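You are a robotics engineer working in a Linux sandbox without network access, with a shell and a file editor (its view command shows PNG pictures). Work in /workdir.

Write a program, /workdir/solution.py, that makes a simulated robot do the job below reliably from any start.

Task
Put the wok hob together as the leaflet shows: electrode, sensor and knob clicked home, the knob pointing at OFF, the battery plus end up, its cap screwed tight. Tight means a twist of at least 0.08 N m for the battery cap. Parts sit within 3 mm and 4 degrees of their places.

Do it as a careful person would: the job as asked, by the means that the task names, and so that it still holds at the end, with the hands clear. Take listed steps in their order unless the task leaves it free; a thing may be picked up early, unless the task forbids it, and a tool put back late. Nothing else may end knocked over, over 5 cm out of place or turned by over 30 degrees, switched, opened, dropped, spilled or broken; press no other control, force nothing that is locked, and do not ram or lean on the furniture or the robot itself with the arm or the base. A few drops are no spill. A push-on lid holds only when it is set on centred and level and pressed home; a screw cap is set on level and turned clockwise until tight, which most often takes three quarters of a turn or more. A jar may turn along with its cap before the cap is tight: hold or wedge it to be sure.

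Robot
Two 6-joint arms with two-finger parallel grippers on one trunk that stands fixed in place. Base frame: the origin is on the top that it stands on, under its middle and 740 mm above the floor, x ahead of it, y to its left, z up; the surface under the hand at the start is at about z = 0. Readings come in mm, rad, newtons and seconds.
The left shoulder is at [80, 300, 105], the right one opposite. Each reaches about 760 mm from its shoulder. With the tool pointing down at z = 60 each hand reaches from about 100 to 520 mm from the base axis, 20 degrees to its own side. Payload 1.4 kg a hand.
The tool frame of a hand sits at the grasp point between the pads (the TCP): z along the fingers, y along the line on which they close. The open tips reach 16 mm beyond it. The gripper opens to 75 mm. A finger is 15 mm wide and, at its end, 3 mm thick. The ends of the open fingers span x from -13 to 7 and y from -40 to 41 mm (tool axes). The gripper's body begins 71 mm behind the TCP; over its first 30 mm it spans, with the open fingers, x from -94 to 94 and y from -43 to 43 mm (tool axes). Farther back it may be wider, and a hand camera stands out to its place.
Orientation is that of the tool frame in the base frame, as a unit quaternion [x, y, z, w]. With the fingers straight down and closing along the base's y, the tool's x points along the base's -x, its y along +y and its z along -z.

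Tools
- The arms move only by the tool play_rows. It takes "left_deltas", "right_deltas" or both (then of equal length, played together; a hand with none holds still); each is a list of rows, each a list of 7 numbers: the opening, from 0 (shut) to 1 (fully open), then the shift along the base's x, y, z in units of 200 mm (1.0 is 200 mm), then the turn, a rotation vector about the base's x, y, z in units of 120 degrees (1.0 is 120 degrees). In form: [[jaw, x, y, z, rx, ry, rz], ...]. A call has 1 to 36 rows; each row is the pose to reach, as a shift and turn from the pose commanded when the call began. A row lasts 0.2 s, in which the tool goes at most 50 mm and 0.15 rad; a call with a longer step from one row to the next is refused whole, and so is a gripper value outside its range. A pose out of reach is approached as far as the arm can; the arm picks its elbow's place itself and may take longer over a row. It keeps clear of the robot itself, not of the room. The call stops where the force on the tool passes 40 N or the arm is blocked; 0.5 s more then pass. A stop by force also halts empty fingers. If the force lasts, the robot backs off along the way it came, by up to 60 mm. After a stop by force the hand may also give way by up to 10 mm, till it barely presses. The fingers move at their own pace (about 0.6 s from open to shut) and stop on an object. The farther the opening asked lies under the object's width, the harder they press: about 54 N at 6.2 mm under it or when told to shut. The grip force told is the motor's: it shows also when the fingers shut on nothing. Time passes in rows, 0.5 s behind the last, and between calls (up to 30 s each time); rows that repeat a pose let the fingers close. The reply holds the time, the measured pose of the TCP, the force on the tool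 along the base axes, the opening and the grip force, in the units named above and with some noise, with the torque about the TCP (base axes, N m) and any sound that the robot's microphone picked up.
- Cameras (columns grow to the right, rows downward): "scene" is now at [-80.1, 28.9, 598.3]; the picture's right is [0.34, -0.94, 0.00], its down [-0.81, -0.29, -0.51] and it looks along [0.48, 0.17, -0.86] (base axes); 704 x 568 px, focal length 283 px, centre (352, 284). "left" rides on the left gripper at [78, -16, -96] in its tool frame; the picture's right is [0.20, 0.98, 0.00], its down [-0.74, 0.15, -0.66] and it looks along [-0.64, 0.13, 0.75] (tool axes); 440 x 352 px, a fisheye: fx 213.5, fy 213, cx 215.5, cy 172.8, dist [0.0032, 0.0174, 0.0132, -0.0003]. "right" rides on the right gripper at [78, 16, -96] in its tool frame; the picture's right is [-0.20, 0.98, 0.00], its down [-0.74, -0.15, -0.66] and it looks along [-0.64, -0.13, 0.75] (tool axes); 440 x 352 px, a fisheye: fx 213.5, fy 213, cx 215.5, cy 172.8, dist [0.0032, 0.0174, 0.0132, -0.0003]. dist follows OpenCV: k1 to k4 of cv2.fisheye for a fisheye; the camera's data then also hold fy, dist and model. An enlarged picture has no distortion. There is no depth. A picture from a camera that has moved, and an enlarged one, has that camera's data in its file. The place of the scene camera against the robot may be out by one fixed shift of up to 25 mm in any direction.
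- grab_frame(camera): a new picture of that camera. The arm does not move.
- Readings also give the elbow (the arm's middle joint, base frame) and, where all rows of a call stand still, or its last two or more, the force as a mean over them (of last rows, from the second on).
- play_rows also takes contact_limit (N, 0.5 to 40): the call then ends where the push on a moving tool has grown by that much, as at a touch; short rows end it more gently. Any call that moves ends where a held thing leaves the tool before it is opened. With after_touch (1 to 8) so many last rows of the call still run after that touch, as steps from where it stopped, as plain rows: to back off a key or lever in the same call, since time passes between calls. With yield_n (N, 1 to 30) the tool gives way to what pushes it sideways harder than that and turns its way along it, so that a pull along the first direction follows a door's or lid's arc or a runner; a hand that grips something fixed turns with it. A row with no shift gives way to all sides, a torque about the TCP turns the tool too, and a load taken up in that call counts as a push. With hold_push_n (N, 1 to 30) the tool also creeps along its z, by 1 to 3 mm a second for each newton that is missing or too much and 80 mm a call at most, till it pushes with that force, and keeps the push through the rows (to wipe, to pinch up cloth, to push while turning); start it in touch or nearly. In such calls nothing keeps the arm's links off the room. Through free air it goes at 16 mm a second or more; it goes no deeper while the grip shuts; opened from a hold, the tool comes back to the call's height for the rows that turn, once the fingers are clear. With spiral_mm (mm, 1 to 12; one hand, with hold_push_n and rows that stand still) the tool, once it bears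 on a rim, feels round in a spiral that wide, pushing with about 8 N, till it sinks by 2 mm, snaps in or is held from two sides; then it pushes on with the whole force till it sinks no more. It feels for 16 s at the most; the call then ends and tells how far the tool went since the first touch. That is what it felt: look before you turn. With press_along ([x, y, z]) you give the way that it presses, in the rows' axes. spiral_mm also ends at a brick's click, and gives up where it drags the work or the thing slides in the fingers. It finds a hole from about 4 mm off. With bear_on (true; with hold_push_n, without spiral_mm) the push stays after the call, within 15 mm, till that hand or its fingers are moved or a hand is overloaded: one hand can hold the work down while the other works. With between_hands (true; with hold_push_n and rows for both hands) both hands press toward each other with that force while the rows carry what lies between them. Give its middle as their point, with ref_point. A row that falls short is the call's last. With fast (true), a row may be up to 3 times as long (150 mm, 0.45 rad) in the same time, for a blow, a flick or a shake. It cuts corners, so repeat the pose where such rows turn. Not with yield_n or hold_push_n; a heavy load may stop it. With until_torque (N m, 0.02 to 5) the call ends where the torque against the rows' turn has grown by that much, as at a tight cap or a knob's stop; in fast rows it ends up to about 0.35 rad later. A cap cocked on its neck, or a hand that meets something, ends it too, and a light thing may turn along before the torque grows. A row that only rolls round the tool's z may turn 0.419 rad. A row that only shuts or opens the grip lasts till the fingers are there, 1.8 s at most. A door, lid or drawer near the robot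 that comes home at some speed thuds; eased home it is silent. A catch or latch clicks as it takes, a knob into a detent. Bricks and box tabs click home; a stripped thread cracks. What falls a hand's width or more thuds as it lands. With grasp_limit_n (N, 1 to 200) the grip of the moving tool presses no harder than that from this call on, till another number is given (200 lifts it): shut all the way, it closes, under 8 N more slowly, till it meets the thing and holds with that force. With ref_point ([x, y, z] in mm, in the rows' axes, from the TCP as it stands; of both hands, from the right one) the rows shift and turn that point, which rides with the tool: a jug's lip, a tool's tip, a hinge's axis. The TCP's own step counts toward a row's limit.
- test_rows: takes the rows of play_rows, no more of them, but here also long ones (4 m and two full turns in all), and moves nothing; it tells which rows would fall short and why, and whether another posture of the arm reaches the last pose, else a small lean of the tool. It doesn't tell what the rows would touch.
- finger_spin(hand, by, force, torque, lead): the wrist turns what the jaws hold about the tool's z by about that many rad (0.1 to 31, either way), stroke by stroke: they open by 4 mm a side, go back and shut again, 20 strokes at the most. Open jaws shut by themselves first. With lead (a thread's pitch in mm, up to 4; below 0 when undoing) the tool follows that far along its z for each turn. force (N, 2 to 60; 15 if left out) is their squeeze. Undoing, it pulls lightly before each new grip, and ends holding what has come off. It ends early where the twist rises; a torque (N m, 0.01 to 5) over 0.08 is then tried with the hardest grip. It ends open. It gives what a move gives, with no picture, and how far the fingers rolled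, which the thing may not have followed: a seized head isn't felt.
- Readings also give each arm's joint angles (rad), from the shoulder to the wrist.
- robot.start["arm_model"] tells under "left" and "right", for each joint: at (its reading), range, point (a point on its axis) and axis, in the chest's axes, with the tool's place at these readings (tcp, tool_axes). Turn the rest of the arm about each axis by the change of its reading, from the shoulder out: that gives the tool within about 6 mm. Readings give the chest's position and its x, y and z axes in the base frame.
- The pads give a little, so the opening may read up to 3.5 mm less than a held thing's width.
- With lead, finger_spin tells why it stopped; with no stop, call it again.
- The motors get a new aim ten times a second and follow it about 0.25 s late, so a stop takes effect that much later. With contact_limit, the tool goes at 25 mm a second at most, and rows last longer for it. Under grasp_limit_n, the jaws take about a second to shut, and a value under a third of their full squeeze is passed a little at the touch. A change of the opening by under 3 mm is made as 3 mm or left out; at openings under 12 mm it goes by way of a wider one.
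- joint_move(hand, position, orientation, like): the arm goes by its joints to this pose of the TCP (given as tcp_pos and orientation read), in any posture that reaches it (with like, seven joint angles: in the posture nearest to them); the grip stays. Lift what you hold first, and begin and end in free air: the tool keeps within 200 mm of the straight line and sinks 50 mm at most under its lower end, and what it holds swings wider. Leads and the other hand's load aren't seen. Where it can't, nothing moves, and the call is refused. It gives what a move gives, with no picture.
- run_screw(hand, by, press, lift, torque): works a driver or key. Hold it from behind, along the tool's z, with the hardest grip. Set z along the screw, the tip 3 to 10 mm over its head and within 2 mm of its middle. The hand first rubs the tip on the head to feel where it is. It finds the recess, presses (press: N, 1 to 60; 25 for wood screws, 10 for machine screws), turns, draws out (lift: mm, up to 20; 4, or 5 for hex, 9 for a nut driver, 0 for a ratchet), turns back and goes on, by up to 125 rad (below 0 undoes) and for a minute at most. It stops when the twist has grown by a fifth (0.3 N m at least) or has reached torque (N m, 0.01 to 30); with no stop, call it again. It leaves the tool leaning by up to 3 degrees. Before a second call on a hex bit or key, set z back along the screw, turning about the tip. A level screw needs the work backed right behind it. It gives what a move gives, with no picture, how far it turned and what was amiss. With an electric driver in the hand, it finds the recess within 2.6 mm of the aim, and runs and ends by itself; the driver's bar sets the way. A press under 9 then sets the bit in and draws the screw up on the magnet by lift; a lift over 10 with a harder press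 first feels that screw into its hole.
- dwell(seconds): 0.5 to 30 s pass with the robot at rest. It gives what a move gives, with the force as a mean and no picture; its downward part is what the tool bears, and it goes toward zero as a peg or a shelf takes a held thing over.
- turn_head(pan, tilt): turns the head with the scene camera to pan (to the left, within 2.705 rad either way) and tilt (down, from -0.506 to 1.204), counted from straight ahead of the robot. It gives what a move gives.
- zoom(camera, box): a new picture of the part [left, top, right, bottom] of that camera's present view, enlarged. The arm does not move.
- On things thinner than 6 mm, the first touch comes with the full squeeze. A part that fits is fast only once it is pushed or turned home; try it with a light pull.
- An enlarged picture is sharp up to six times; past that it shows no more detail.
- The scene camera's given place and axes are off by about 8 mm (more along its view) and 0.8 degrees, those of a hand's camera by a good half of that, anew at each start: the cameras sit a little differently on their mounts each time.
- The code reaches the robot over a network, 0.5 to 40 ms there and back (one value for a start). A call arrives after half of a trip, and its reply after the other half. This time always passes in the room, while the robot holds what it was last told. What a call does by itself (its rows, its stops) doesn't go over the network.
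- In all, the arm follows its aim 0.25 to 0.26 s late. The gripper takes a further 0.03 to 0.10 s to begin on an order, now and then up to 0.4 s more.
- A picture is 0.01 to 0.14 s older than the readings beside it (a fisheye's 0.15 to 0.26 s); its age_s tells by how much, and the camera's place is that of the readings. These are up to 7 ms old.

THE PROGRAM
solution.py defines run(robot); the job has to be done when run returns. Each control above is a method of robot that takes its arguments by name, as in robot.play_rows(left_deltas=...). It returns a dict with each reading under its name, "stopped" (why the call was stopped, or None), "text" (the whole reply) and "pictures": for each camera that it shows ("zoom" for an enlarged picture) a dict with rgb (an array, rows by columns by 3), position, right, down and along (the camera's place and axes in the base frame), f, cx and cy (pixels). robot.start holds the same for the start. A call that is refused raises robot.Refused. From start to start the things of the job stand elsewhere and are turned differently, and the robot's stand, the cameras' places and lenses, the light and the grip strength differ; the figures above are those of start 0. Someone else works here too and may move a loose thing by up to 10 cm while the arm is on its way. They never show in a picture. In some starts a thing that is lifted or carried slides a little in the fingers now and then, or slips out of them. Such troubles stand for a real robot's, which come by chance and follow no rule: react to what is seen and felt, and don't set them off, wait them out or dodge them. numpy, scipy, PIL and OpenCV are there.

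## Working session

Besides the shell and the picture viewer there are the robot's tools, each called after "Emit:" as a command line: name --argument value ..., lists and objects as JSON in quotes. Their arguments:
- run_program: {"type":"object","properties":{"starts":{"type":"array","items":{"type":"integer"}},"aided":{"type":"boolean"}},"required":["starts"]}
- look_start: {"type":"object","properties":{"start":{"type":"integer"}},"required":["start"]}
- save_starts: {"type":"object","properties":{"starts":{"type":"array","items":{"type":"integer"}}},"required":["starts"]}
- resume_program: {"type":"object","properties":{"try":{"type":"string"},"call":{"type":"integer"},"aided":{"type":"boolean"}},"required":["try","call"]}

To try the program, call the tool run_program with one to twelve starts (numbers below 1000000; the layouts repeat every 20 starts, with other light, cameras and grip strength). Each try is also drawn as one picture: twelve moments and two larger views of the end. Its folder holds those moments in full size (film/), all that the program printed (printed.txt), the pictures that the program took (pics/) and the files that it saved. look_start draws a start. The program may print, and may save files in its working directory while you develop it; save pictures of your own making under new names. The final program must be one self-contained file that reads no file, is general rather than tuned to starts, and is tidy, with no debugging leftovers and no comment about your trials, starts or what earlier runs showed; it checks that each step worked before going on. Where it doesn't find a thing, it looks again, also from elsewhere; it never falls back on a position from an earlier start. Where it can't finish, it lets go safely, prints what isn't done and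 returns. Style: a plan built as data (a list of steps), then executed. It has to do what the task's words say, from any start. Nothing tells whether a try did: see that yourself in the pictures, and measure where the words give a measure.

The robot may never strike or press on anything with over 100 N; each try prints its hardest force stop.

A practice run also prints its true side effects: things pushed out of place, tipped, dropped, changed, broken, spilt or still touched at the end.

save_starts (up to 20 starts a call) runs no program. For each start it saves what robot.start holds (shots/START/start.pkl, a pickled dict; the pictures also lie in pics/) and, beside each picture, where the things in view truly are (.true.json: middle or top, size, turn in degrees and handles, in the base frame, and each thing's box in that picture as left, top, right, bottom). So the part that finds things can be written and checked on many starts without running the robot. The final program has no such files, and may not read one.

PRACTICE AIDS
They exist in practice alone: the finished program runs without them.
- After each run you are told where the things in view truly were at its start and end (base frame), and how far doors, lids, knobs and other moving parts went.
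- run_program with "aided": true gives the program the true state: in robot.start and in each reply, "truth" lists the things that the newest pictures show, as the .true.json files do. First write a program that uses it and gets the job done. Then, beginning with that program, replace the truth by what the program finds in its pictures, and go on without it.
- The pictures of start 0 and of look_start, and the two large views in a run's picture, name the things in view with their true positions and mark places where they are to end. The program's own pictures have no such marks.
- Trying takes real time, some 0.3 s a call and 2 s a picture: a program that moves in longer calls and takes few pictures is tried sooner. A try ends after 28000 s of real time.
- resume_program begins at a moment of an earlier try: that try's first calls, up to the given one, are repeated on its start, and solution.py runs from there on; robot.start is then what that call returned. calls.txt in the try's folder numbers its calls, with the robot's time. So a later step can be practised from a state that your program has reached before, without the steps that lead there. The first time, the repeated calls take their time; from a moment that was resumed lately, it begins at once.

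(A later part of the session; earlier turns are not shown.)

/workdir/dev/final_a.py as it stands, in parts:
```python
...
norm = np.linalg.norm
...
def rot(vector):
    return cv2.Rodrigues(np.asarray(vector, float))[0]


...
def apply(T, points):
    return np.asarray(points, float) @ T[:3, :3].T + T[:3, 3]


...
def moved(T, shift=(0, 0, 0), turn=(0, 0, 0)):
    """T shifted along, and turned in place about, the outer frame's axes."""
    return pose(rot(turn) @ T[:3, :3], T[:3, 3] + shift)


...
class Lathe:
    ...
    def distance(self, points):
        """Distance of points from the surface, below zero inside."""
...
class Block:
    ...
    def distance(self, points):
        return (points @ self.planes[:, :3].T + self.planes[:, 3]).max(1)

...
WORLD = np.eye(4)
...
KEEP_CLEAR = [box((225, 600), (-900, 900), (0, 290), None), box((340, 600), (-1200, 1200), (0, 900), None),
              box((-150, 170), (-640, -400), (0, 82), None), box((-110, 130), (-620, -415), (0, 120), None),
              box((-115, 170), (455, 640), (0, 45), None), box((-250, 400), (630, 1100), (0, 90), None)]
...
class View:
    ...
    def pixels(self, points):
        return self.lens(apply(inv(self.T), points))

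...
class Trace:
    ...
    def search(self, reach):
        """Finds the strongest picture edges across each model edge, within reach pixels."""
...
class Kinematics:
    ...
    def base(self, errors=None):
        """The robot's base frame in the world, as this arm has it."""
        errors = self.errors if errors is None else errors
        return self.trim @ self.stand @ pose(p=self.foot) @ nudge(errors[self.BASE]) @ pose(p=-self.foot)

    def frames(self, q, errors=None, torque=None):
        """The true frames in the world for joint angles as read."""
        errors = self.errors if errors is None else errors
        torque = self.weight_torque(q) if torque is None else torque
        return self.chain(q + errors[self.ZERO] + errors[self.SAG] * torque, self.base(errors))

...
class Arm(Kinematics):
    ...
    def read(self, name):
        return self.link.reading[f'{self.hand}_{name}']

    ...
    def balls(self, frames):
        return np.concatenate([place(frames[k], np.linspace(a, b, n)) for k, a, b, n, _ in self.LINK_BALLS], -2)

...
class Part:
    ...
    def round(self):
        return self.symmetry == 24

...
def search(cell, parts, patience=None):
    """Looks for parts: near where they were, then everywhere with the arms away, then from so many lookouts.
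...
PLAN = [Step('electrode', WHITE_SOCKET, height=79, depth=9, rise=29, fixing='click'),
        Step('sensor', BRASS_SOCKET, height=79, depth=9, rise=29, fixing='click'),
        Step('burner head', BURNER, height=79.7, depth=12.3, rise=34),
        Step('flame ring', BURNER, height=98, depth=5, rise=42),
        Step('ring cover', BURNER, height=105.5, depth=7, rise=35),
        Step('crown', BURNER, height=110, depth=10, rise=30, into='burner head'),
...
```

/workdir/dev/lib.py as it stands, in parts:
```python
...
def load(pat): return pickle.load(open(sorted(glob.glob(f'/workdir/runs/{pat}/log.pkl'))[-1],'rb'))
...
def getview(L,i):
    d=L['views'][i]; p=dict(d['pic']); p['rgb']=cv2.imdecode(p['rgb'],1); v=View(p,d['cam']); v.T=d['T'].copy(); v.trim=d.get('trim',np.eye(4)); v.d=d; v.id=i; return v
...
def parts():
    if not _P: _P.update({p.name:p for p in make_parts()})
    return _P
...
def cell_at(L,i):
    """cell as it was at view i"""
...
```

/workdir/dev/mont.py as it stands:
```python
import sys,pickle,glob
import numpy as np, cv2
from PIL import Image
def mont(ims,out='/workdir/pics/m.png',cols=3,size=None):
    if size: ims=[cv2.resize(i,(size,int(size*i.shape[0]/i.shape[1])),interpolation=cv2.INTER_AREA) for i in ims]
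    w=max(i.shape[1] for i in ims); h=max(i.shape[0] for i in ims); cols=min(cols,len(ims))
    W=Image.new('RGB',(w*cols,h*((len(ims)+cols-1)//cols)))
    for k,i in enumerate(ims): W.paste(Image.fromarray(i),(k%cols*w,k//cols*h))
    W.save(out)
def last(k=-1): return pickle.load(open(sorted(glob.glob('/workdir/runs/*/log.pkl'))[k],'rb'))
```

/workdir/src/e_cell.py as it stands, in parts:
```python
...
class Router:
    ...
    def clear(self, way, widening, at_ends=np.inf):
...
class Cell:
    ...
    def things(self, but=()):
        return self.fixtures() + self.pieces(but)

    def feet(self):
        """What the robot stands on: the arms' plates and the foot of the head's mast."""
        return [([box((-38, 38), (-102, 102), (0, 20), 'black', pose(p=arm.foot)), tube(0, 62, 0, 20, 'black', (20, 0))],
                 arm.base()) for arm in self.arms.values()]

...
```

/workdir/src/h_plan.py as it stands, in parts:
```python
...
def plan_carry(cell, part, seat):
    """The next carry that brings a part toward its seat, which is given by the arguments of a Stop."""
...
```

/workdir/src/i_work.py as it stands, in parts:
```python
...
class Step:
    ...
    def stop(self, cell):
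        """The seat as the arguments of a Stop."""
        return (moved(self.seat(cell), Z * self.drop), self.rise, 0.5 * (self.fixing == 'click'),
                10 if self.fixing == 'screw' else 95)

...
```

View /workdir/pics/f.png

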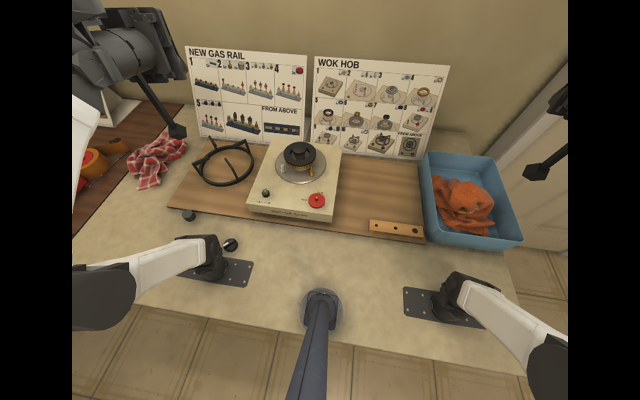

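```bash
cd /workdir/dev; cat > f2.py <<'EOF'
from lib import *
L=load('026_start93')
ims=[]
for i in (247,248,249,251,252,253,254,255,256):
    c=cell_at(L,i); v=getview(L,i); im=(255*(v.rgb/255)**.6).astype(np.uint8)
    a=c.arms['left']; B=a.balls(a.frames(a.q))
    for b,r in list(zip(B,a.radii))[:5]:
        px=v.pixels(b); 
        if np.abs(px).max()<3000: cv2.circle(im,tuple(px.astype(int).tolist()),int(r*v.focal[0]/norm(b-v.T[:3,3])),(0,255,0),1)
    im=cv2.resize(im,(520,520*im.shape[0]//im.shape[1])); cv2.putText(im,str(i),(2,14),0,.5,(255,255,0)); ims.append(im)
print(a.foot,apply(a.base(),a.foot),a.low,a.high)
mont(ims,cols=3)
EOF
python3 f2.py
```

```text
[ 60. 300.   0.] [-297.1  168.6   -3.2] [-2.58 -1.54  0.03 -1.54  0.03 -2.06] [3.02 2.06 3.05 1.54 3.11 2.06]
```

View /workdir/pics/m.png

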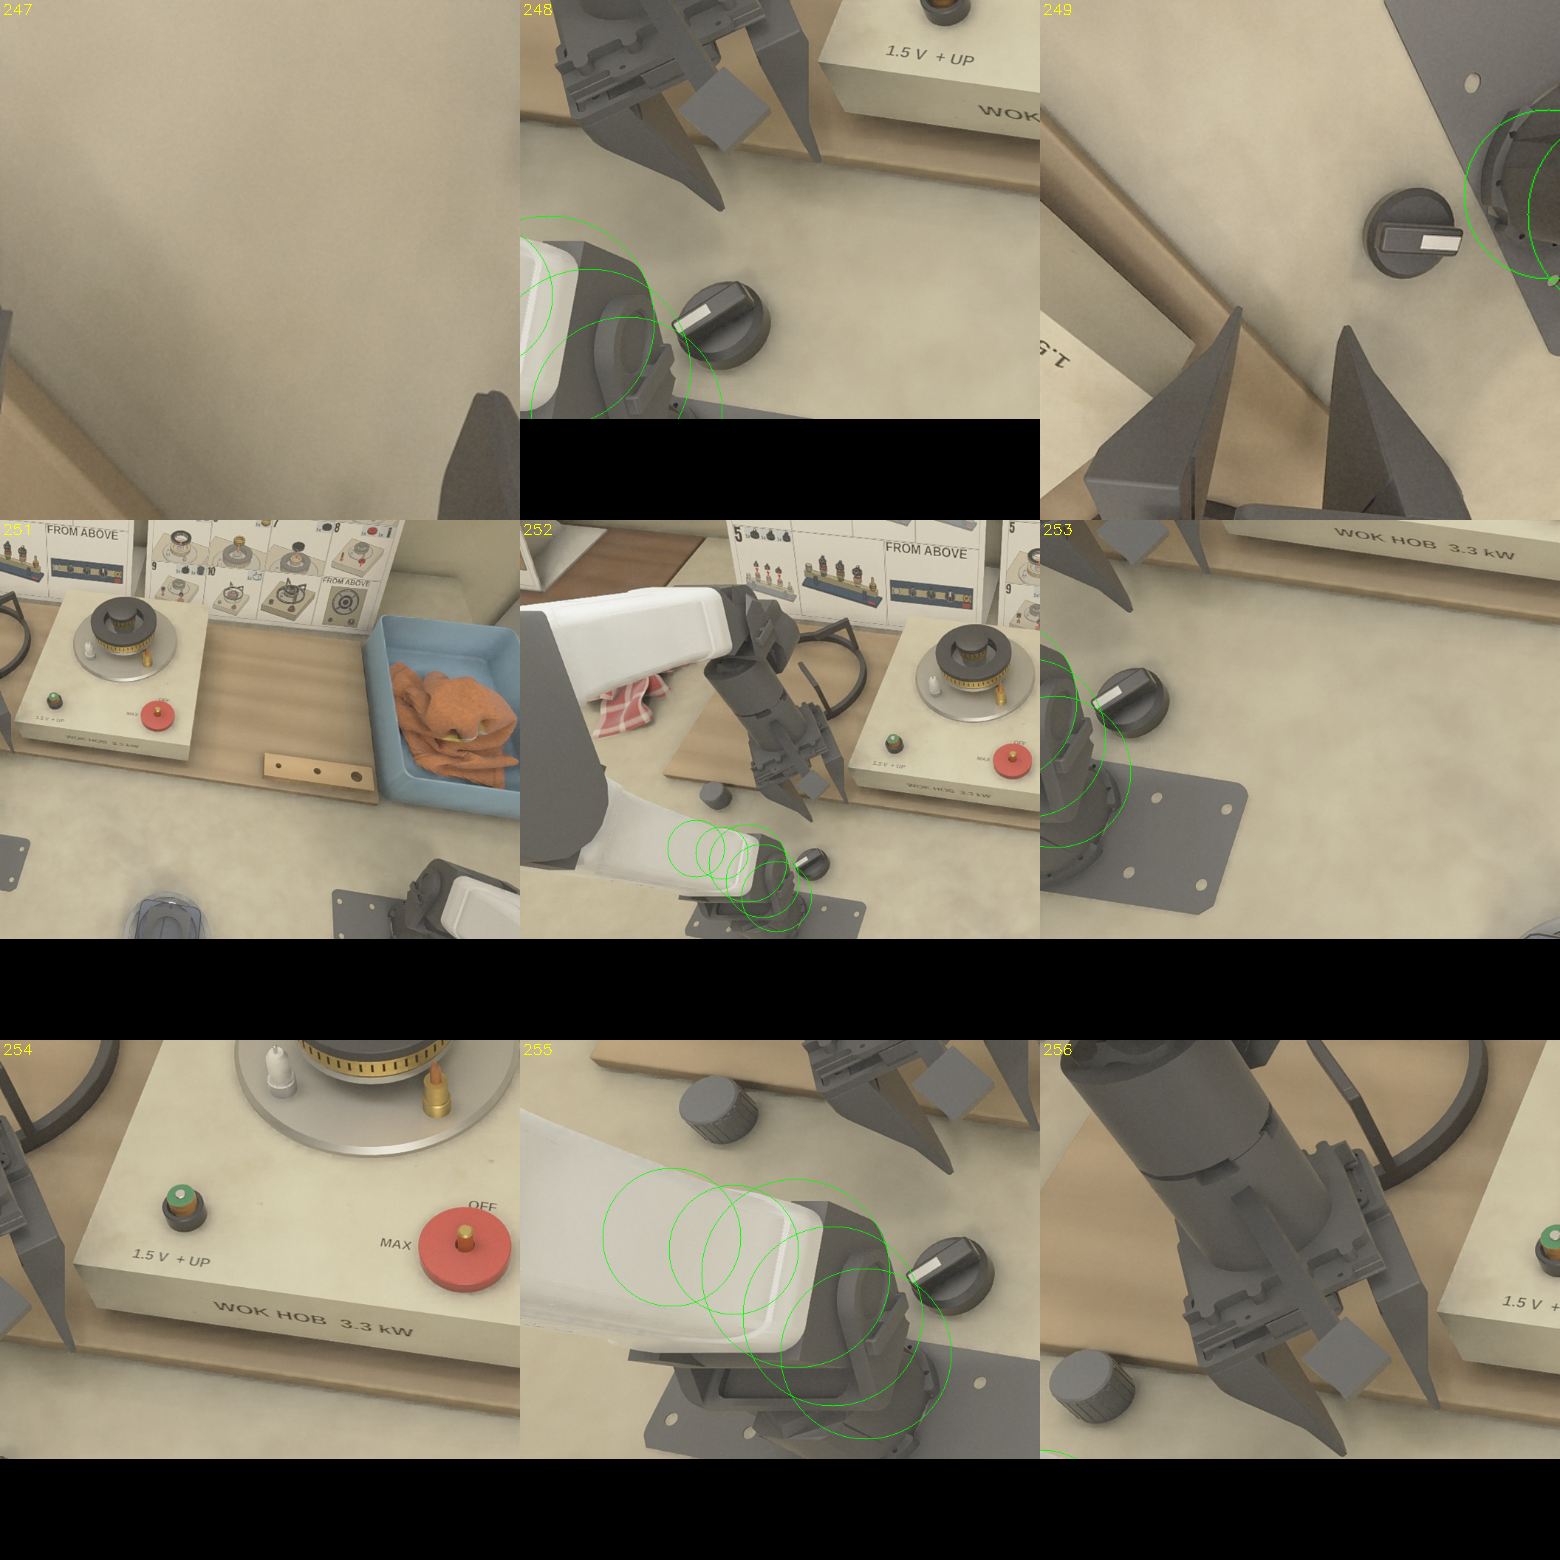

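```bash
cd /workdir; cat > dev/f3.py <<'EOF'
import glob,re,numpy as np
n=0
for f in sorted(glob.glob('/workdir/runs/*/notes.txt')):
    t=open(f).read().split('\n'); n+=1
    for i,l in enumerate(t):
        m=re.search(r'TROUBLE the (.*) is not where it was|GONE ([a-z ]*) \[',l)
        if m:
            name=m[1] or m[2]
            prev=[x for x in t[:i] if f'found {name} ' in x]; nxt=[x for x in t[i:] if f'found {name} ' in x]
            g=lambda s:np.array(re.findall(r'\[([-\d\. ]+)\]',s)[0].split(),float)
            if prev and nxt: print(f.split('/')[3],name,'GONE' if m[2] else 'appr',g(prev[-1]).round(),g(nxt[0]).round(),round(np.linalg.norm(g(prev[-1])-g(nxt[0]))))
print(n)
EOF
python3 dev/f3.py; for r in runs/02[2-6]*; do echo -n "$(basename $r): "; grep -c "left the tool" $r/printed.txt; done | grep -v ": 0" | tr '\n' ' '; cat runs/02[2-6]*/printed.txt | sed 's/stopped in row [0-9]*//' | cut -c1-120 | sort | uniq -c | sort -rn
```

```text
012_start11 knob appr [-215.  162.   14.] [-217.  162.   14.] 2
016_start13 sensor appr [ -3. -43.  89.] [ -3. -43.  89.] 0
016_start13 sensor appr [ -3. -43.  89.] [ -3. -43.  89.] 0
016_start13 sensor appr [ -3. -43.  89.] [ -3. -43.  89.] 0
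016_start13 sensor appr [ -3. -43.  89.] [ -3. -43.  89.] 0
016_start13 sensor appr [ -3. -43.  89.] [ -3. -43.  89.] 0
016_start13 sensor appr [ -3. -43.  89.] [ -3. -43.  89.] 0
016_start13 sensor appr [ -3. -43.  89.] [ -3. -43.  89.] 0
016_start13 sensor appr [ -3. -43.  89.] [ -3. -43.  89.] 0
016_start13 sensor appr [ -3. -43.  89.] [ -3. -43.  89.] 0
016_start13 sensor appr [ -3. -43.  89.] [ -3. -43.  89.] 0
017_start10 electrode GONE [ -94. -189.   18.] [-3. 45. 88.] 261
017_start10 electrode appr [-3. 45. 88.] [-3. 45. 88.] 0
017_start10 electrode appr [-3. 45. 88.] [-3. 45. 88.] 0
017_start10 electrode appr [-3. 45. 88.] [-3. 45. 88.] 0
017_start10 electrode appr [-3. 45. 88.] [-3. 45. 88.] 0
017_start10 electrode appr [-3. 45. 88.] [-3. 45. 88.] 0
017_start13 ring cover appr [ -36. -339.   19.] [  47. -324.   19.] 84
017_start15 electrode appr [ -95. -249.   19.] [-201.  -46.    6.] 229
017_start7 electrode GONE [-180. -234.    6.] [-2. 45. 88.] 341
017_start7 crown cover appr [-188. -354.    8.] [-188. -354.    8.] 0
017_start7 electrode GONE [-12.  44.  96.] [-12.  44.  96.] 0
017_start7 battery cap appr [-140.  342.   24.] [-82. 263.  24.] 98
018_start0 sensor GONE [-153. -309.   19.] [-241. -308.    7.] 89
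018_start10 knob appr [-168.  154.   20.] [-168.  157.   20.] 4
018_start11 electrode appr [-167. -172.    7.] [-257. -187.    6.] 92
018_start14 knob appr [-186.  128.   14.] [-247.   49.   13.] 99
018_start3 knob appr [-87. 174.  26.] [-92. 252.  26.] 78
022_start22 electrode appr [ -93. -258.   19.] [-309. -161.    6.] 237
022_start26 sensor appr [-187. -350.    6.] [-177. -272.    6.] 79
022_start27 flame ring appr [  93. -338.   19.] [ 100. -309.   19.] 30
022_start39 battery GONE [-190.  306.   13.] [-208. -403.   25.] 710
023_start20 sensor GONE [-153. -309.   19.] [-245. -308.    6.] 93
023_start29 flame ring appr [  93. -338.   19.] [ 104. -271.   19.] 68
023_start30 burner head appr [  92. -205.   32.] [  38. -221.   32.] 56
023_start59 electrode appr [-142. -224.   19.] [ -79. -195.   19.] 69
024_start63 crown appr [ -34. -234.   23.] [  34. -301.   23.] 95
025_start73 sensor GONE [-190. -322.    6.] [-190. -322.    6.] 0
025_start73 knob appr [-186.  144.   13.] [-203.  220.   14.] 78
025_start75 battery GONE [-148.  360.   25.] [-198. -405.   25.] 766
025_start77 sensor GONE [-213. -317.    6.] [  26. -276.   19.] 243
025_start78 crown GONE [ -67. -244.   23.] [   1. -242.   23.] 68
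025_start79 electrode appr [-141. -224.   19.] [-101. -141.   20.] 93
025_start80 flame ring GONE [  93. -339.   19.] [  93. -339.   19.] 0
025_start80 sensor GONE [-153. -309.   19.] [-240. -203.    7.] 138
025_start95 flame ring GONE [  93. -339.   19.] [  93. -339.   19.] 0
025_start95 battery GONE [-148.  360.   25.] [-198. -405.   25.] 766
025_start97 sensor GONE [-213. -317.    6.] [-213. -317.    6.] 0
025_start99 battery GONE [-190.  306.   13.] [-208. -404.   25.] 710
025_start99 battery GONE [-208. -404.   25.] [-208. -404.   25.] 0
026_start119 battery GONE [-190.  306.   13.] [-208. -404.   25.] 710
026_start90 knob appr [-165.  156.   14.] [-168.  157.   21.] 7
026_start93 knob appr [-186.  144.   13.] [-244.  151.   13.] 58
026_start98 knob appr [-214.  105.   13.] [-222.  172.   13.] 67
103
022_start24: 1 022_start37: 1 023_start31: 1 025_start73: 1 025_start79: 1 026_start84: 1 026_start93: 2      52 The hob is assembled.
     11 knob: no hold brings the knob to its seat
      9 battery: the right arm has no clear way
      8 battery: the right arm is at the end of its reach
      5 crown cover: the left arm was halted: out of reach, approached as far as the arm can: row 2 (row 2: the arm would meet t
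      5 crown cover: the left arm was halted: out of reach, approached as far as the arm can: row 1 (row 1: the arm would meet t
      4 knob: the knob is not where it was
      3 sensor: the fingers do not get down around the sensor
      3 ring cover: the left arm was halted:  (left hand): the held thing left the tool; the commanded pose is now the measured 
      3 electrode: the electrode is not where it was
      3 crown: the crown is not to be found
      3 battery: the battery is not between the pads
      2 wok stand: the left arm was halted:  (left hand): the held thing left the tool; the commanded pose is now the measured o
      2 sensor: the right arm was halted:  (right hand): the arm was blocked (hand on something outside); the commanded pose is 
      2 ring cover: the ring cover is not to be found
      2 flame ring: the flame ring is not where it was
      2 electrode: the electrode is not seen in the hand
      2 crown cover: the fingers do not get down around the crown cover
      1 sensor: the sensor is not where it was
      1 sensor: the sensor is not seen in the hand
      1 electrode: the left arm has no clear way
      1 electrode: the electrode is not between the pads
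      1 crown: the left arm was halted:  (left hand): the held thing left the tool; the commanded pose is now the measured one
      1 crown: the crown is not where it was
      1 crown cover: the right arm was halted: out of reach, approached as far as the arm can: row 1 (row 1: the arm would meet 
      1 crown cover: the right arm was halted:  (right hand): the held thing left the tool; the commanded pose is now the measur
      1 crown cover: the crown cover is not seen in the hand
      1 burner head: the left arm was halted:  (left hand): the held thing left the tool; the commanded pose is now the measured
      1 burner head: the burner head is not where it was
      1 battery: the battery keeps sliding in the fingers
      1 battery: the battery does not go into its seat
      1 Not done: ring cover, crown, crown cover, collar, battery, knob, battery cap, wok stand
      1 Not done: knob, battery cap, wok stand
      1 Not done: crown, crown cover, collar, battery, knob, battery cap, wok stand
      1 Not done: battery, knob, battery cap, wok stand
```

```bash
cd /workdir/dev; cat > f4.py <<'EOF'
# random displacements of parts -> planning failures
from lib import *
import sys,lib
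seed=int(sys.argv[1]); rnd=np.random.default_rng(seed); t0=time.time(); out=[]
lib.note=lambda *a: out.append(a)
runs=sys.argv[3:]
fails=[]
while time.time()-t0<float(sys.argv[2]):
    run=runs[rnd.integers(len(runs))]; L=load(run)
    for st in PLAN:
        name=st.part
        s=[s for s in L['notes'] if f'] {name} cost' in s]
        if not s: continue
        i=int(re.search(r' v(\d+)',s[0])[1]); c=cell_at(L,i-1); p=c.parts[name]
        if p.T is None: continue
        low=apply(p.T,p.hull)[:,2].min()
        for k in range(60):
            T=moved(p.T,rot(Z*rnd.uniform(0,7))@X*rnd.uniform(30,100))
            pts=apply(T,p.points)
            others=c.things([p])+[(KEEP_CLEAR,WORLD)]+c.feet()
            if distance(others,pts+Z*1.5,5).min()<1: continue
            ctr=apply(T,p.middle)
            if low>6 and (abs(ctr[0])>150 or abs(ctr[1])>395): continue
            break
        else: continue
        p.T=T; t=time.time(); out.clear()
        try: plan_carry(c,p,st.stop(c)); r=f'{out[-1][2]:.1f}'+(' sq' if any(a[0]=='squeeze' for a in out) else '')
        except Trouble: r='FAIL'; fails.append((run,i-1,name,T)); pickle.dump(fails,open(f'fails{seed}.pkl','wb'))
        print(run,name,ctr.round(),r,f'{time.time()-t:.0f}s',flush=True)
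EOF
export OMP_NUM_THREADS=1 OPENBLAS_NUM_THREADS=1
R=$(cd ../runs; ls -d 024_* 025_*)
(python3 f4.py 1 500 $R > o1 2>&1 &  python3 f4.py 2 500 $R > o2 2>&1; wait); cat o1 o2 | wc -l; grep -h "FAIL" o1 o2;  grep -hc " sq" o1 o2; tail -3 o1
```

```text
548
025_start99 crown cover [-240. -380.    8.] FAIL 3s
025_start99 battery cap [-244.  239.   13.] FAIL 3s
025_start73 knob [-236.  117.   13.] FAIL 10s
024_start60 battery [-239. -441.   25.] FAIL 4s
025_start80 battery [-249. -440.   25.] FAIL 4s
025_start79 battery cap [-235.  292.   13.] FAIL 3s
025_start80 knob [-254.  186.   14.] FAIL 9s
025_start78 battery [-244. -424.   25.] FAIL 4s
025_start75 sensor [-265. -316.    6.] FAIL 6s
025_start74 knob [-243.  192.   13.] FAIL 12s
024_start66 knob [-242.  192.   14.] FAIL 13s
13
12
024_start62 knob [-86. 216.  26.] 1.6 0s
024_start62 battery cap [-197.  237.   13.] 11.5 1s
024_start62 wok stand [ -1. 302.  49.] 1.5 0s
```

```bash
cd /workdir; cat > dev/f5.py <<'EOF'
import glob,re,numpy as np
for f in sorted(glob.glob('/workdir/runs/*/notes.txt')):
    t=open(f).read().split('\n')
    for i,l in enumerate(t):
        if '> play_rows' in l and 'left the tool' in l:
            g=[j for j in range(i) if '] grip ' in t[j]]
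            if not g: continue
            cn=lambda s:int(re.search(r' c(\d+)',s)[1])
            nm=[x for x in t[:i] if ' cost ' in x][-1].split('] ',1)[1]
            aft=[x.split('] ',1)[1][:70] for x in t[i:i+40] if ' PUT ' in x or ' found ' in x][:2]
            print(f.split('/')[3],nm[:60],'calls after grip',cn(l)-cn(t[g[-1]]),re.search(r'row \d+',l)[0],aft)
EOF
python3 dev/f5.py; grep -h "SLID" runs/02[2-6]*/notes.txt | wc -l; cat src/a_geom.py | sed -n 1,110p
```

```text
017_start0 crown cover cost 1.65 [('L', 23, 42, 1.2, '')] calls after grip 4 row 10 ['PUT crown cover False (array([ -82., -258.,   20.]), 167.0, 0, [12.0, ', 'found crown cover 0 1.07 [ -82.29 -257.93   20.12] 0.06 true (array([ ']
018_start1 wok stand cost 1.45 [('L', 30, 6.3, 0.7, '')] calls after grip 4 row 3 ['PUT wok stand False (array([ 50., 259.,  49.]), -89.0, 0, [12.0, 86.0]', 'found wok stand 0 0.90 [ 50.1  258.91  48.97] 0.10 true (array([ 50., ']
018_start15 crown cost 1.56 [('R', 30, 38, 0.8, '')] calls after grip 1 row 6 ['PUT crown False (array([-184., -171.,   14.]), 63.0, 44, [-12.0, 40.0]', 'found crown 2 1.06 [-183.48 -170.66   13.91] 43.46 true (array([-184.,']
018_start5 wok stand cost 1.61 [('L', 38, 6.3, 0.7, '')] calls after grip 4 row 4 ['PUT wok stand False (array([ 43., 279.,  49.]), 13.0, 0, [12.0, 86.0])', 'found wok stand 0 0.92 [ 43.22 279.18  48.9 ] 0.08 true (array([ 43., ']
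022_start24 burner head cost 1.37 [('L', 30, 32, 0.7, '')] calls after grip 1 row 7 ['PUT burner head False None', 'found burner head 0 1.04 [  88.5  -202.34   31.91] 0.20 true None']
022_start37 crown cover cost 1.81 [('R', 30, 42, 1.1, '')] calls after grip 5 row 5 ['PUT crown cover False None', 'found crown cover 1 1.03 [-167.19 -207.56   14.58] 26.32 true None']
023_start31 wok stand cost 1.45 [('L', 30, 6.3, 0.7, '')] calls after grip 1 row 7 ['PUT wok stand False None', 'found wok stand 0 0.87 [ 45.67 255.7   49.04] 0.12 true None']
025_start73 crown cost 1.37 [('L', 23, 38, 0.9, '')] calls after grip 5 row 5 ['PUT crown False None', 'found crown 1 1.02 [ -17.96 -169.84   25.8 ] 42.92 true None']
025_start79 wok stand cost 1.50 [('L', 30, 6.3, 0.7, '')] calls after grip 1 row 6 ['PUT wok stand False None', 'found wok stand 0 0.92 [ 38.53 254.97  48.89] 0.09 true None']
026_start84 ring cover cost 1.67 [('L', 23, 20.8, 1.2, '')] calls after grip 1 row 6 ['PUT ring cover False None']
026_start93 ring cover cost 1.79 [('L', 30, 20.8, 1.1, '')] calls after grip 1 row 7 ['PUT ring cover False None', 'found ring cover 0 0.99 [ -41.46 -337.01   19.25] 0.39 true None']
026_start93 ring cover cost 1.77 [('L', 30, 20.8, 1.1, '')] calls after grip 4 row 7 ['PUT ring cover False None', 'found ring cover 0 1.21 [  41.52 -237.71   19.36] 0.15 true None']
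34
"""Assembles the wok hob: finds each part with the cameras, carries it to its seat and checks it there."""
import itertools
import re
from contextlib import suppress
from dataclasses import dataclass, field, replace

import cv2
import numpy as np
from scipy.linalg import block_diag
from scipy.spatial import ConvexHull
from scipy.spatial.transform import Rotation

# ---------------------------------------------------------------- poses (mm, rad)

DEG = np.pi / 180
X, Y, Z = np.eye(3)
norm = np.linalg.norm


def unit(v):
    v = np.asarray(v, float)
    return v / (norm(v, axis=-1, keepdims=True) + 1e-12)


def rot(vector):
    return cv2.Rodrigues(np.asarray(vector, float))[0]


def rotvec(R):
    v = np.array([R[2, 1] - R[1, 2], R[0, 2] - R[2, 0], R[1, 0] - R[0, 1]]) / 2
    s, c = norm(v), (R[0, 0] + R[1, 1] + R[2, 2] - 1) / 2
    if c < -0.99:
        return Rotation.from_matrix(R).as_rotvec()
    return v if s < 1e-9 else v * np.arctan2(s, c) / s


def pose(R=None, p=(0, 0, 0)):
    T = np.eye(4)
    if R is not None:
        T[:3, :3] = R
    T[:3, 3] = p
    return T


def inv(T):
    return pose(T[:3, :3].T, -T[:3, :3].T @ T[:3, 3])


def apply(T, points):
    return np.asarray(points, float) @ T[:3, :3].T + T[:3, 3]


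def nudge(v):
    """The pose made of the shift v[:3] and the turn v[3:]."""
    return pose(rot(v[3:6]), v[:3])


def moved(T, shift=(0, 0, 0), turn=(0, 0, 0)):
    """T shifted along, and turned in place about, the outer frame's axes."""
    return pose(rot(turn) @ T[:3, :3], T[:3, 3] + shift)


def gap(A, B):
    """The shift and turn with which moved() takes A to B."""
    return np.concatenate([B[:3, 3] - A[:3, 3], rotvec(B[:3, :3] @ A[:3, :3].T)])


def swing(a, b):
    """The smallest turn that takes direction a to direction b."""
    axis = np.cross(a, b)
    angle = np.arctan2(norm(axis), np.dot(a, b))
    return unit(axis if norm(axis) > 1e-9 else np.cross(a, [0.6, 0.8, 0.01])) * angle


def wrap(angle, period=2 * np.pi):
    return (angle + period / 2) % period - period / 2


def first(pair):
    return pair[0]


def heading(v):
    return np.arctan2(v[1], v[0])


# ---------------------------------------------------------------- solids

def straight_edge(p, q, count, outline):
    return p + np.outer((np.arange(count) + 0.5) / count, q - p), np.tile(unit(q - p), (count, 1)), np.full(count, outline)


class Lathe:
    """A solid of revolution about an upright axis, given by its outline of (radius, height) corners."""

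    def __init__(self, outline, paint, at=(0, 0)):
        self.outline, self.paint = np.array(outline, float), paint
        self.at = np.array([at[0], at[1], 0.0])
        (self.r0, self.z0), (self.r1, self.z1) = self.outline.T, np.roll(self.outline, -1, 0).T
        self.flat = np.abs(self.z1 - self.z0) < 1e-6
        self.wall = ~self.flat & (self.r0 + self.r1 > 0)
        faces = unit(np.stack([self.z1 - self.z0, self.r0 - self.r1], 1))
        self.rims = [(r, z, np.array(pair)) for (r, z), *pair in zip(self.outline, faces, np.roll(faces, 1, 0)) if r]
        self.centre = self.at + Z * (self.z0.min() + self.z0.max()) / 2
        self.reach = np.hypot(self.r0.max(), np.ptp(self.z0) / 2)

    def edges(self, eye, count):
        """Points and directions of the edges seen from eye, and whether each is on an outline or only a crease."""
        found, eye = [], eye - self.at
        for r, z, faces in self.rims:
```

```bash
cd /workdir/dev; sed -n 110,247p ../src/a_geom.py
```

```text
        for r, z, faces in self.rims:
            a = np.linspace(0, 2 * np.pi, max(10, count(2 * np.pi * r)), endpoint=False)
            facing = faces @ [eye[0] * np.cos(a) + eye[1] * np.sin(a) - r, eye[2] - z + 0 * a] > 0
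            outline = facing[0] != facing[1]
            if faces[0] @ faces[1] > 0.85:
                a, outline = a[outline], outline[outline]
            found.append((np.stack([r * np.cos(a), r * np.sin(a), z + 0 * a], 1) + self.at,
                          np.stack([-np.sin(a), np.cos(a), 0 * a], 1), outline))
        for r0, z0, r1, z1 in zip(*(v[self.wall] for v in (self.r0, self.z0, self.r1, self.z1))):
            c = (r0 + (r1 - r0) * (eye[2] - z0) / (z1 - z0)) / (norm(eye[:2]) + 1e-9)
            n = count(np.hypot(r1 - r0, z1 - z0) * (abs(c) < 0.98))
            for side in (-1, 1) if n else ():
                a = heading(eye) + side * np.arccos(np.clip(c, -1, 1))
                p, q = (self.at + (r * np.cos(a), r * np.sin(a), z) for r, z in ((r0, z0), (r1, z1)))
                found.append(straight_edge(p, q, n, True))
        return found

    def hit(self, eye, rays):
        """How far each ray goes until it meets the solid."""
        o, dz = eye - self.at, rays[:, 2:]
        dd, od, oo = (rays[:, :2] ** 2).sum(1)[:, None], (rays[:, :2] @ o[:2])[:, None], o[:2] @ o[:2]
        with np.errstate(all='ignore'):
            r0, r1 = self.r0[self.flat], self.r1[self.flat]
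            t = (self.z0[self.flat] - o[2]) / dz
            r = np.sqrt(oo + 2 * t * od + t * t * dd)
            found = [np.where((t > 0) & ((r - r0) * (r - r1) <= 0), t, np.inf)]
            r0, z0, r1, z1 = (v[self.wall] for v in (self.r0, self.z0, self.r1, self.z1))
            slope = (r1 - r0) / (z1 - z0)
            here = r0 + slope * (o[2] - z0)
            a, b = dd - (slope * dz) ** 2, od - here * slope * dz
            root = np.sqrt(b * b - a * (oo - here ** 2))
            for t in ((-b - root) / a, (-b + root) / a):
                z = o[2] + t * dz
                found.append(np.where((t > 0) & ((z - z0) * (z - z1) <= 0), t, np.inf))
        return np.hstack(found).min(1)

    def distance(self, points):
        """Distance of points from the surface, below zero inside."""
        r, z = norm(points[:, :2] - self.at[:2], axis=1)[:, None], points[:, 2:]
        real = self.flat | self.wall
        r0, z0, dr, dz = self.r0[real], self.z0[real], (self.r1 - self.r0)[real], (self.z1 - self.z0)[real]
        s = np.clip(((r - r0) * dr + (z - z0) * dz) / (dr * dr + dz * dz), 0, 1)
        near = np.sqrt(((r - r0 - s * dr) ** 2 + (z - z0 - s * dz) ** 2).min(1))
        crossed = ((z0 > z) != (z0 + dz > z)) & (r < r0 + dr * (z - z0) / (dz + 1e-12))
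        return np.where(crossed.sum(1) % 2, -near, near)

    def skin(self, spacing):
        """Points spread over the surface."""
        points = []
        for p, q in zip(self.outline, np.roll(self.outline, -1, 0)):
            for r, z in np.linspace(p, q, int(norm(q - p) / spacing * (p[0] + q[0] > 0)) + 1, endpoint=False):
                a = np.linspace(0, 2 * np.pi, int(2 * np.pi * r / spacing) + 1 + 3 * (r > 2), endpoint=False)
                points.append(np.stack([r * np.cos(a), r * np.sin(a), z + 0 * a], 1))
        return np.vstack(points) + self.at


class Block:
    """A convex solid, given by its corners."""

    def __init__(self, corners, paint):
        self.corners, self.paint = np.array(corners, float), paint
        hull = ConvexHull(self.corners)
        self.planes = np.unique(hull.equations.round(6), axis=0)
        self.ridges = [(*self.corners[np.intersect1d(hull.simplices[i], hull.simplices[j])], hull.equations[[i, j], :3])
                       for i, row in enumerate(hull.neighbors) for j in row
                       if i < j and hull.equations[i, :3] @ hull.equations[j, :3] < 0.97]
        self.centre = self.corners.mean(0)
        self.reach = norm(self.corners - self.centre, axis=1).max()

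    def edges(self, eye, count):
        ridges = [(p, q, np.prod(faces @ (eye - p)) < 0, faces[0] @ faces[1] < 0.7) for p, q, faces in self.ridges]
        return [straight_edge(p, q, max(1, count(norm(q - p))), outline)
                for p, q, outline, sharp in ridges if outline or sharp]

    def hit(self, eye, rays):
        slope = rays @ self.planes[:, :3].T + 1e-12
        t = -(self.planes[:, :3] @ eye + self.planes[:, 3]) / slope
        enter, leave = np.where(slope < 0, t, -np.inf).max(1), np.where(slope > 0, t, np.inf).min(1)
        return np.where((enter < leave) & (enter > 0), enter, np.inf)

    def distance(self, points):
        return (points @ self.planes[:, :3].T + self.planes[:, 3]).max(1)

    def skin(self, spacing):
        points = [self.corners] + [edge[0] for edge in self.edges(Z, lambda length: int(length / spacing))]
        for a, b, c in self.corners[ConvexHull(self.corners).simplices]:
            n = int(2 * max(norm(b - a), norm(c - a)) / spacing) + 1
            points.append([a + (i * (b - a) + j * (c - a)) / n for i in range(n) for j in range(n - i)])
        return np.vstack(points)


def box(xs, ys, zs, paint, T=np.eye(4)):
    return Block(apply(T, list(itertools.product(xs, ys, zs))), paint)


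def rounded_box(xs, ys, zs, paint, radius):
    corners = itertools.product(*((low + radius, high - radius) for low, high in (xs, ys, zs)))
    return Block([c + radius * unit(way) for c in corners for way in itertools.product((-1, 0, 1), repeat=3)], paint)


def skin(solids, spacing):
    """Points over the outside of some solids, about spacing apart."""
    points = np.vstack([s.skin(spacing) for s in solids])
    points = points[np.min([s.distance(points) for s in solids], 0) > -0.5]
    kept = []
    while len(points):
        kept.append(points[0])
        points = points[norm(points - points[0], axis=1) > 0.7 * spacing]
    return np.array(kept)


def distance(things, points, enough):
    """Distance of each point from the nearest solid, told up to enough; things is a list of (solids, pose)."""
    flat = points.reshape(-1, 3)
    result, squares = np.full(len(flat), float(enough)), (flat * flat).sum(1)
    for solids, T in things:
        for solid in solids:
            c = apply(T, solid.centre)
            near = np.flatnonzero(squares - 2 * (flat @ c) < (solid.reach + enough) ** 2 - c @ c)
            if len(near):
                result[near] = np.minimum(result[near], solid.distance(apply(inv(T), flat[near])))
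    return result.reshape(points.shape[:-1])


def cast(things, eye, rays):
    """Depth and number of the first solid along each ray; things is a list of (solids, pose)."""
    depth, which = np.full(len(rays), np.inf), np.full(len(rays), -1)
    for number, (solid, T) in enumerate((s, T) for solids, T in things for s in solids):
        to = apply(T, solid.centre) - eye
        beyond = to @ to - solid.reach ** 2
        near = np.flatnonzero(rays @ to > (np.sqrt(beyond) if beyond > 0 else -np.inf))
        if len(near):
            t = solid.hit(apply(inv(T), eye), rays[near] @ T[:3, :3])
            closer = t < depth[near]
            depth[near[closer]], which[near[closer]] = t[closer], number
    return depth, which
```

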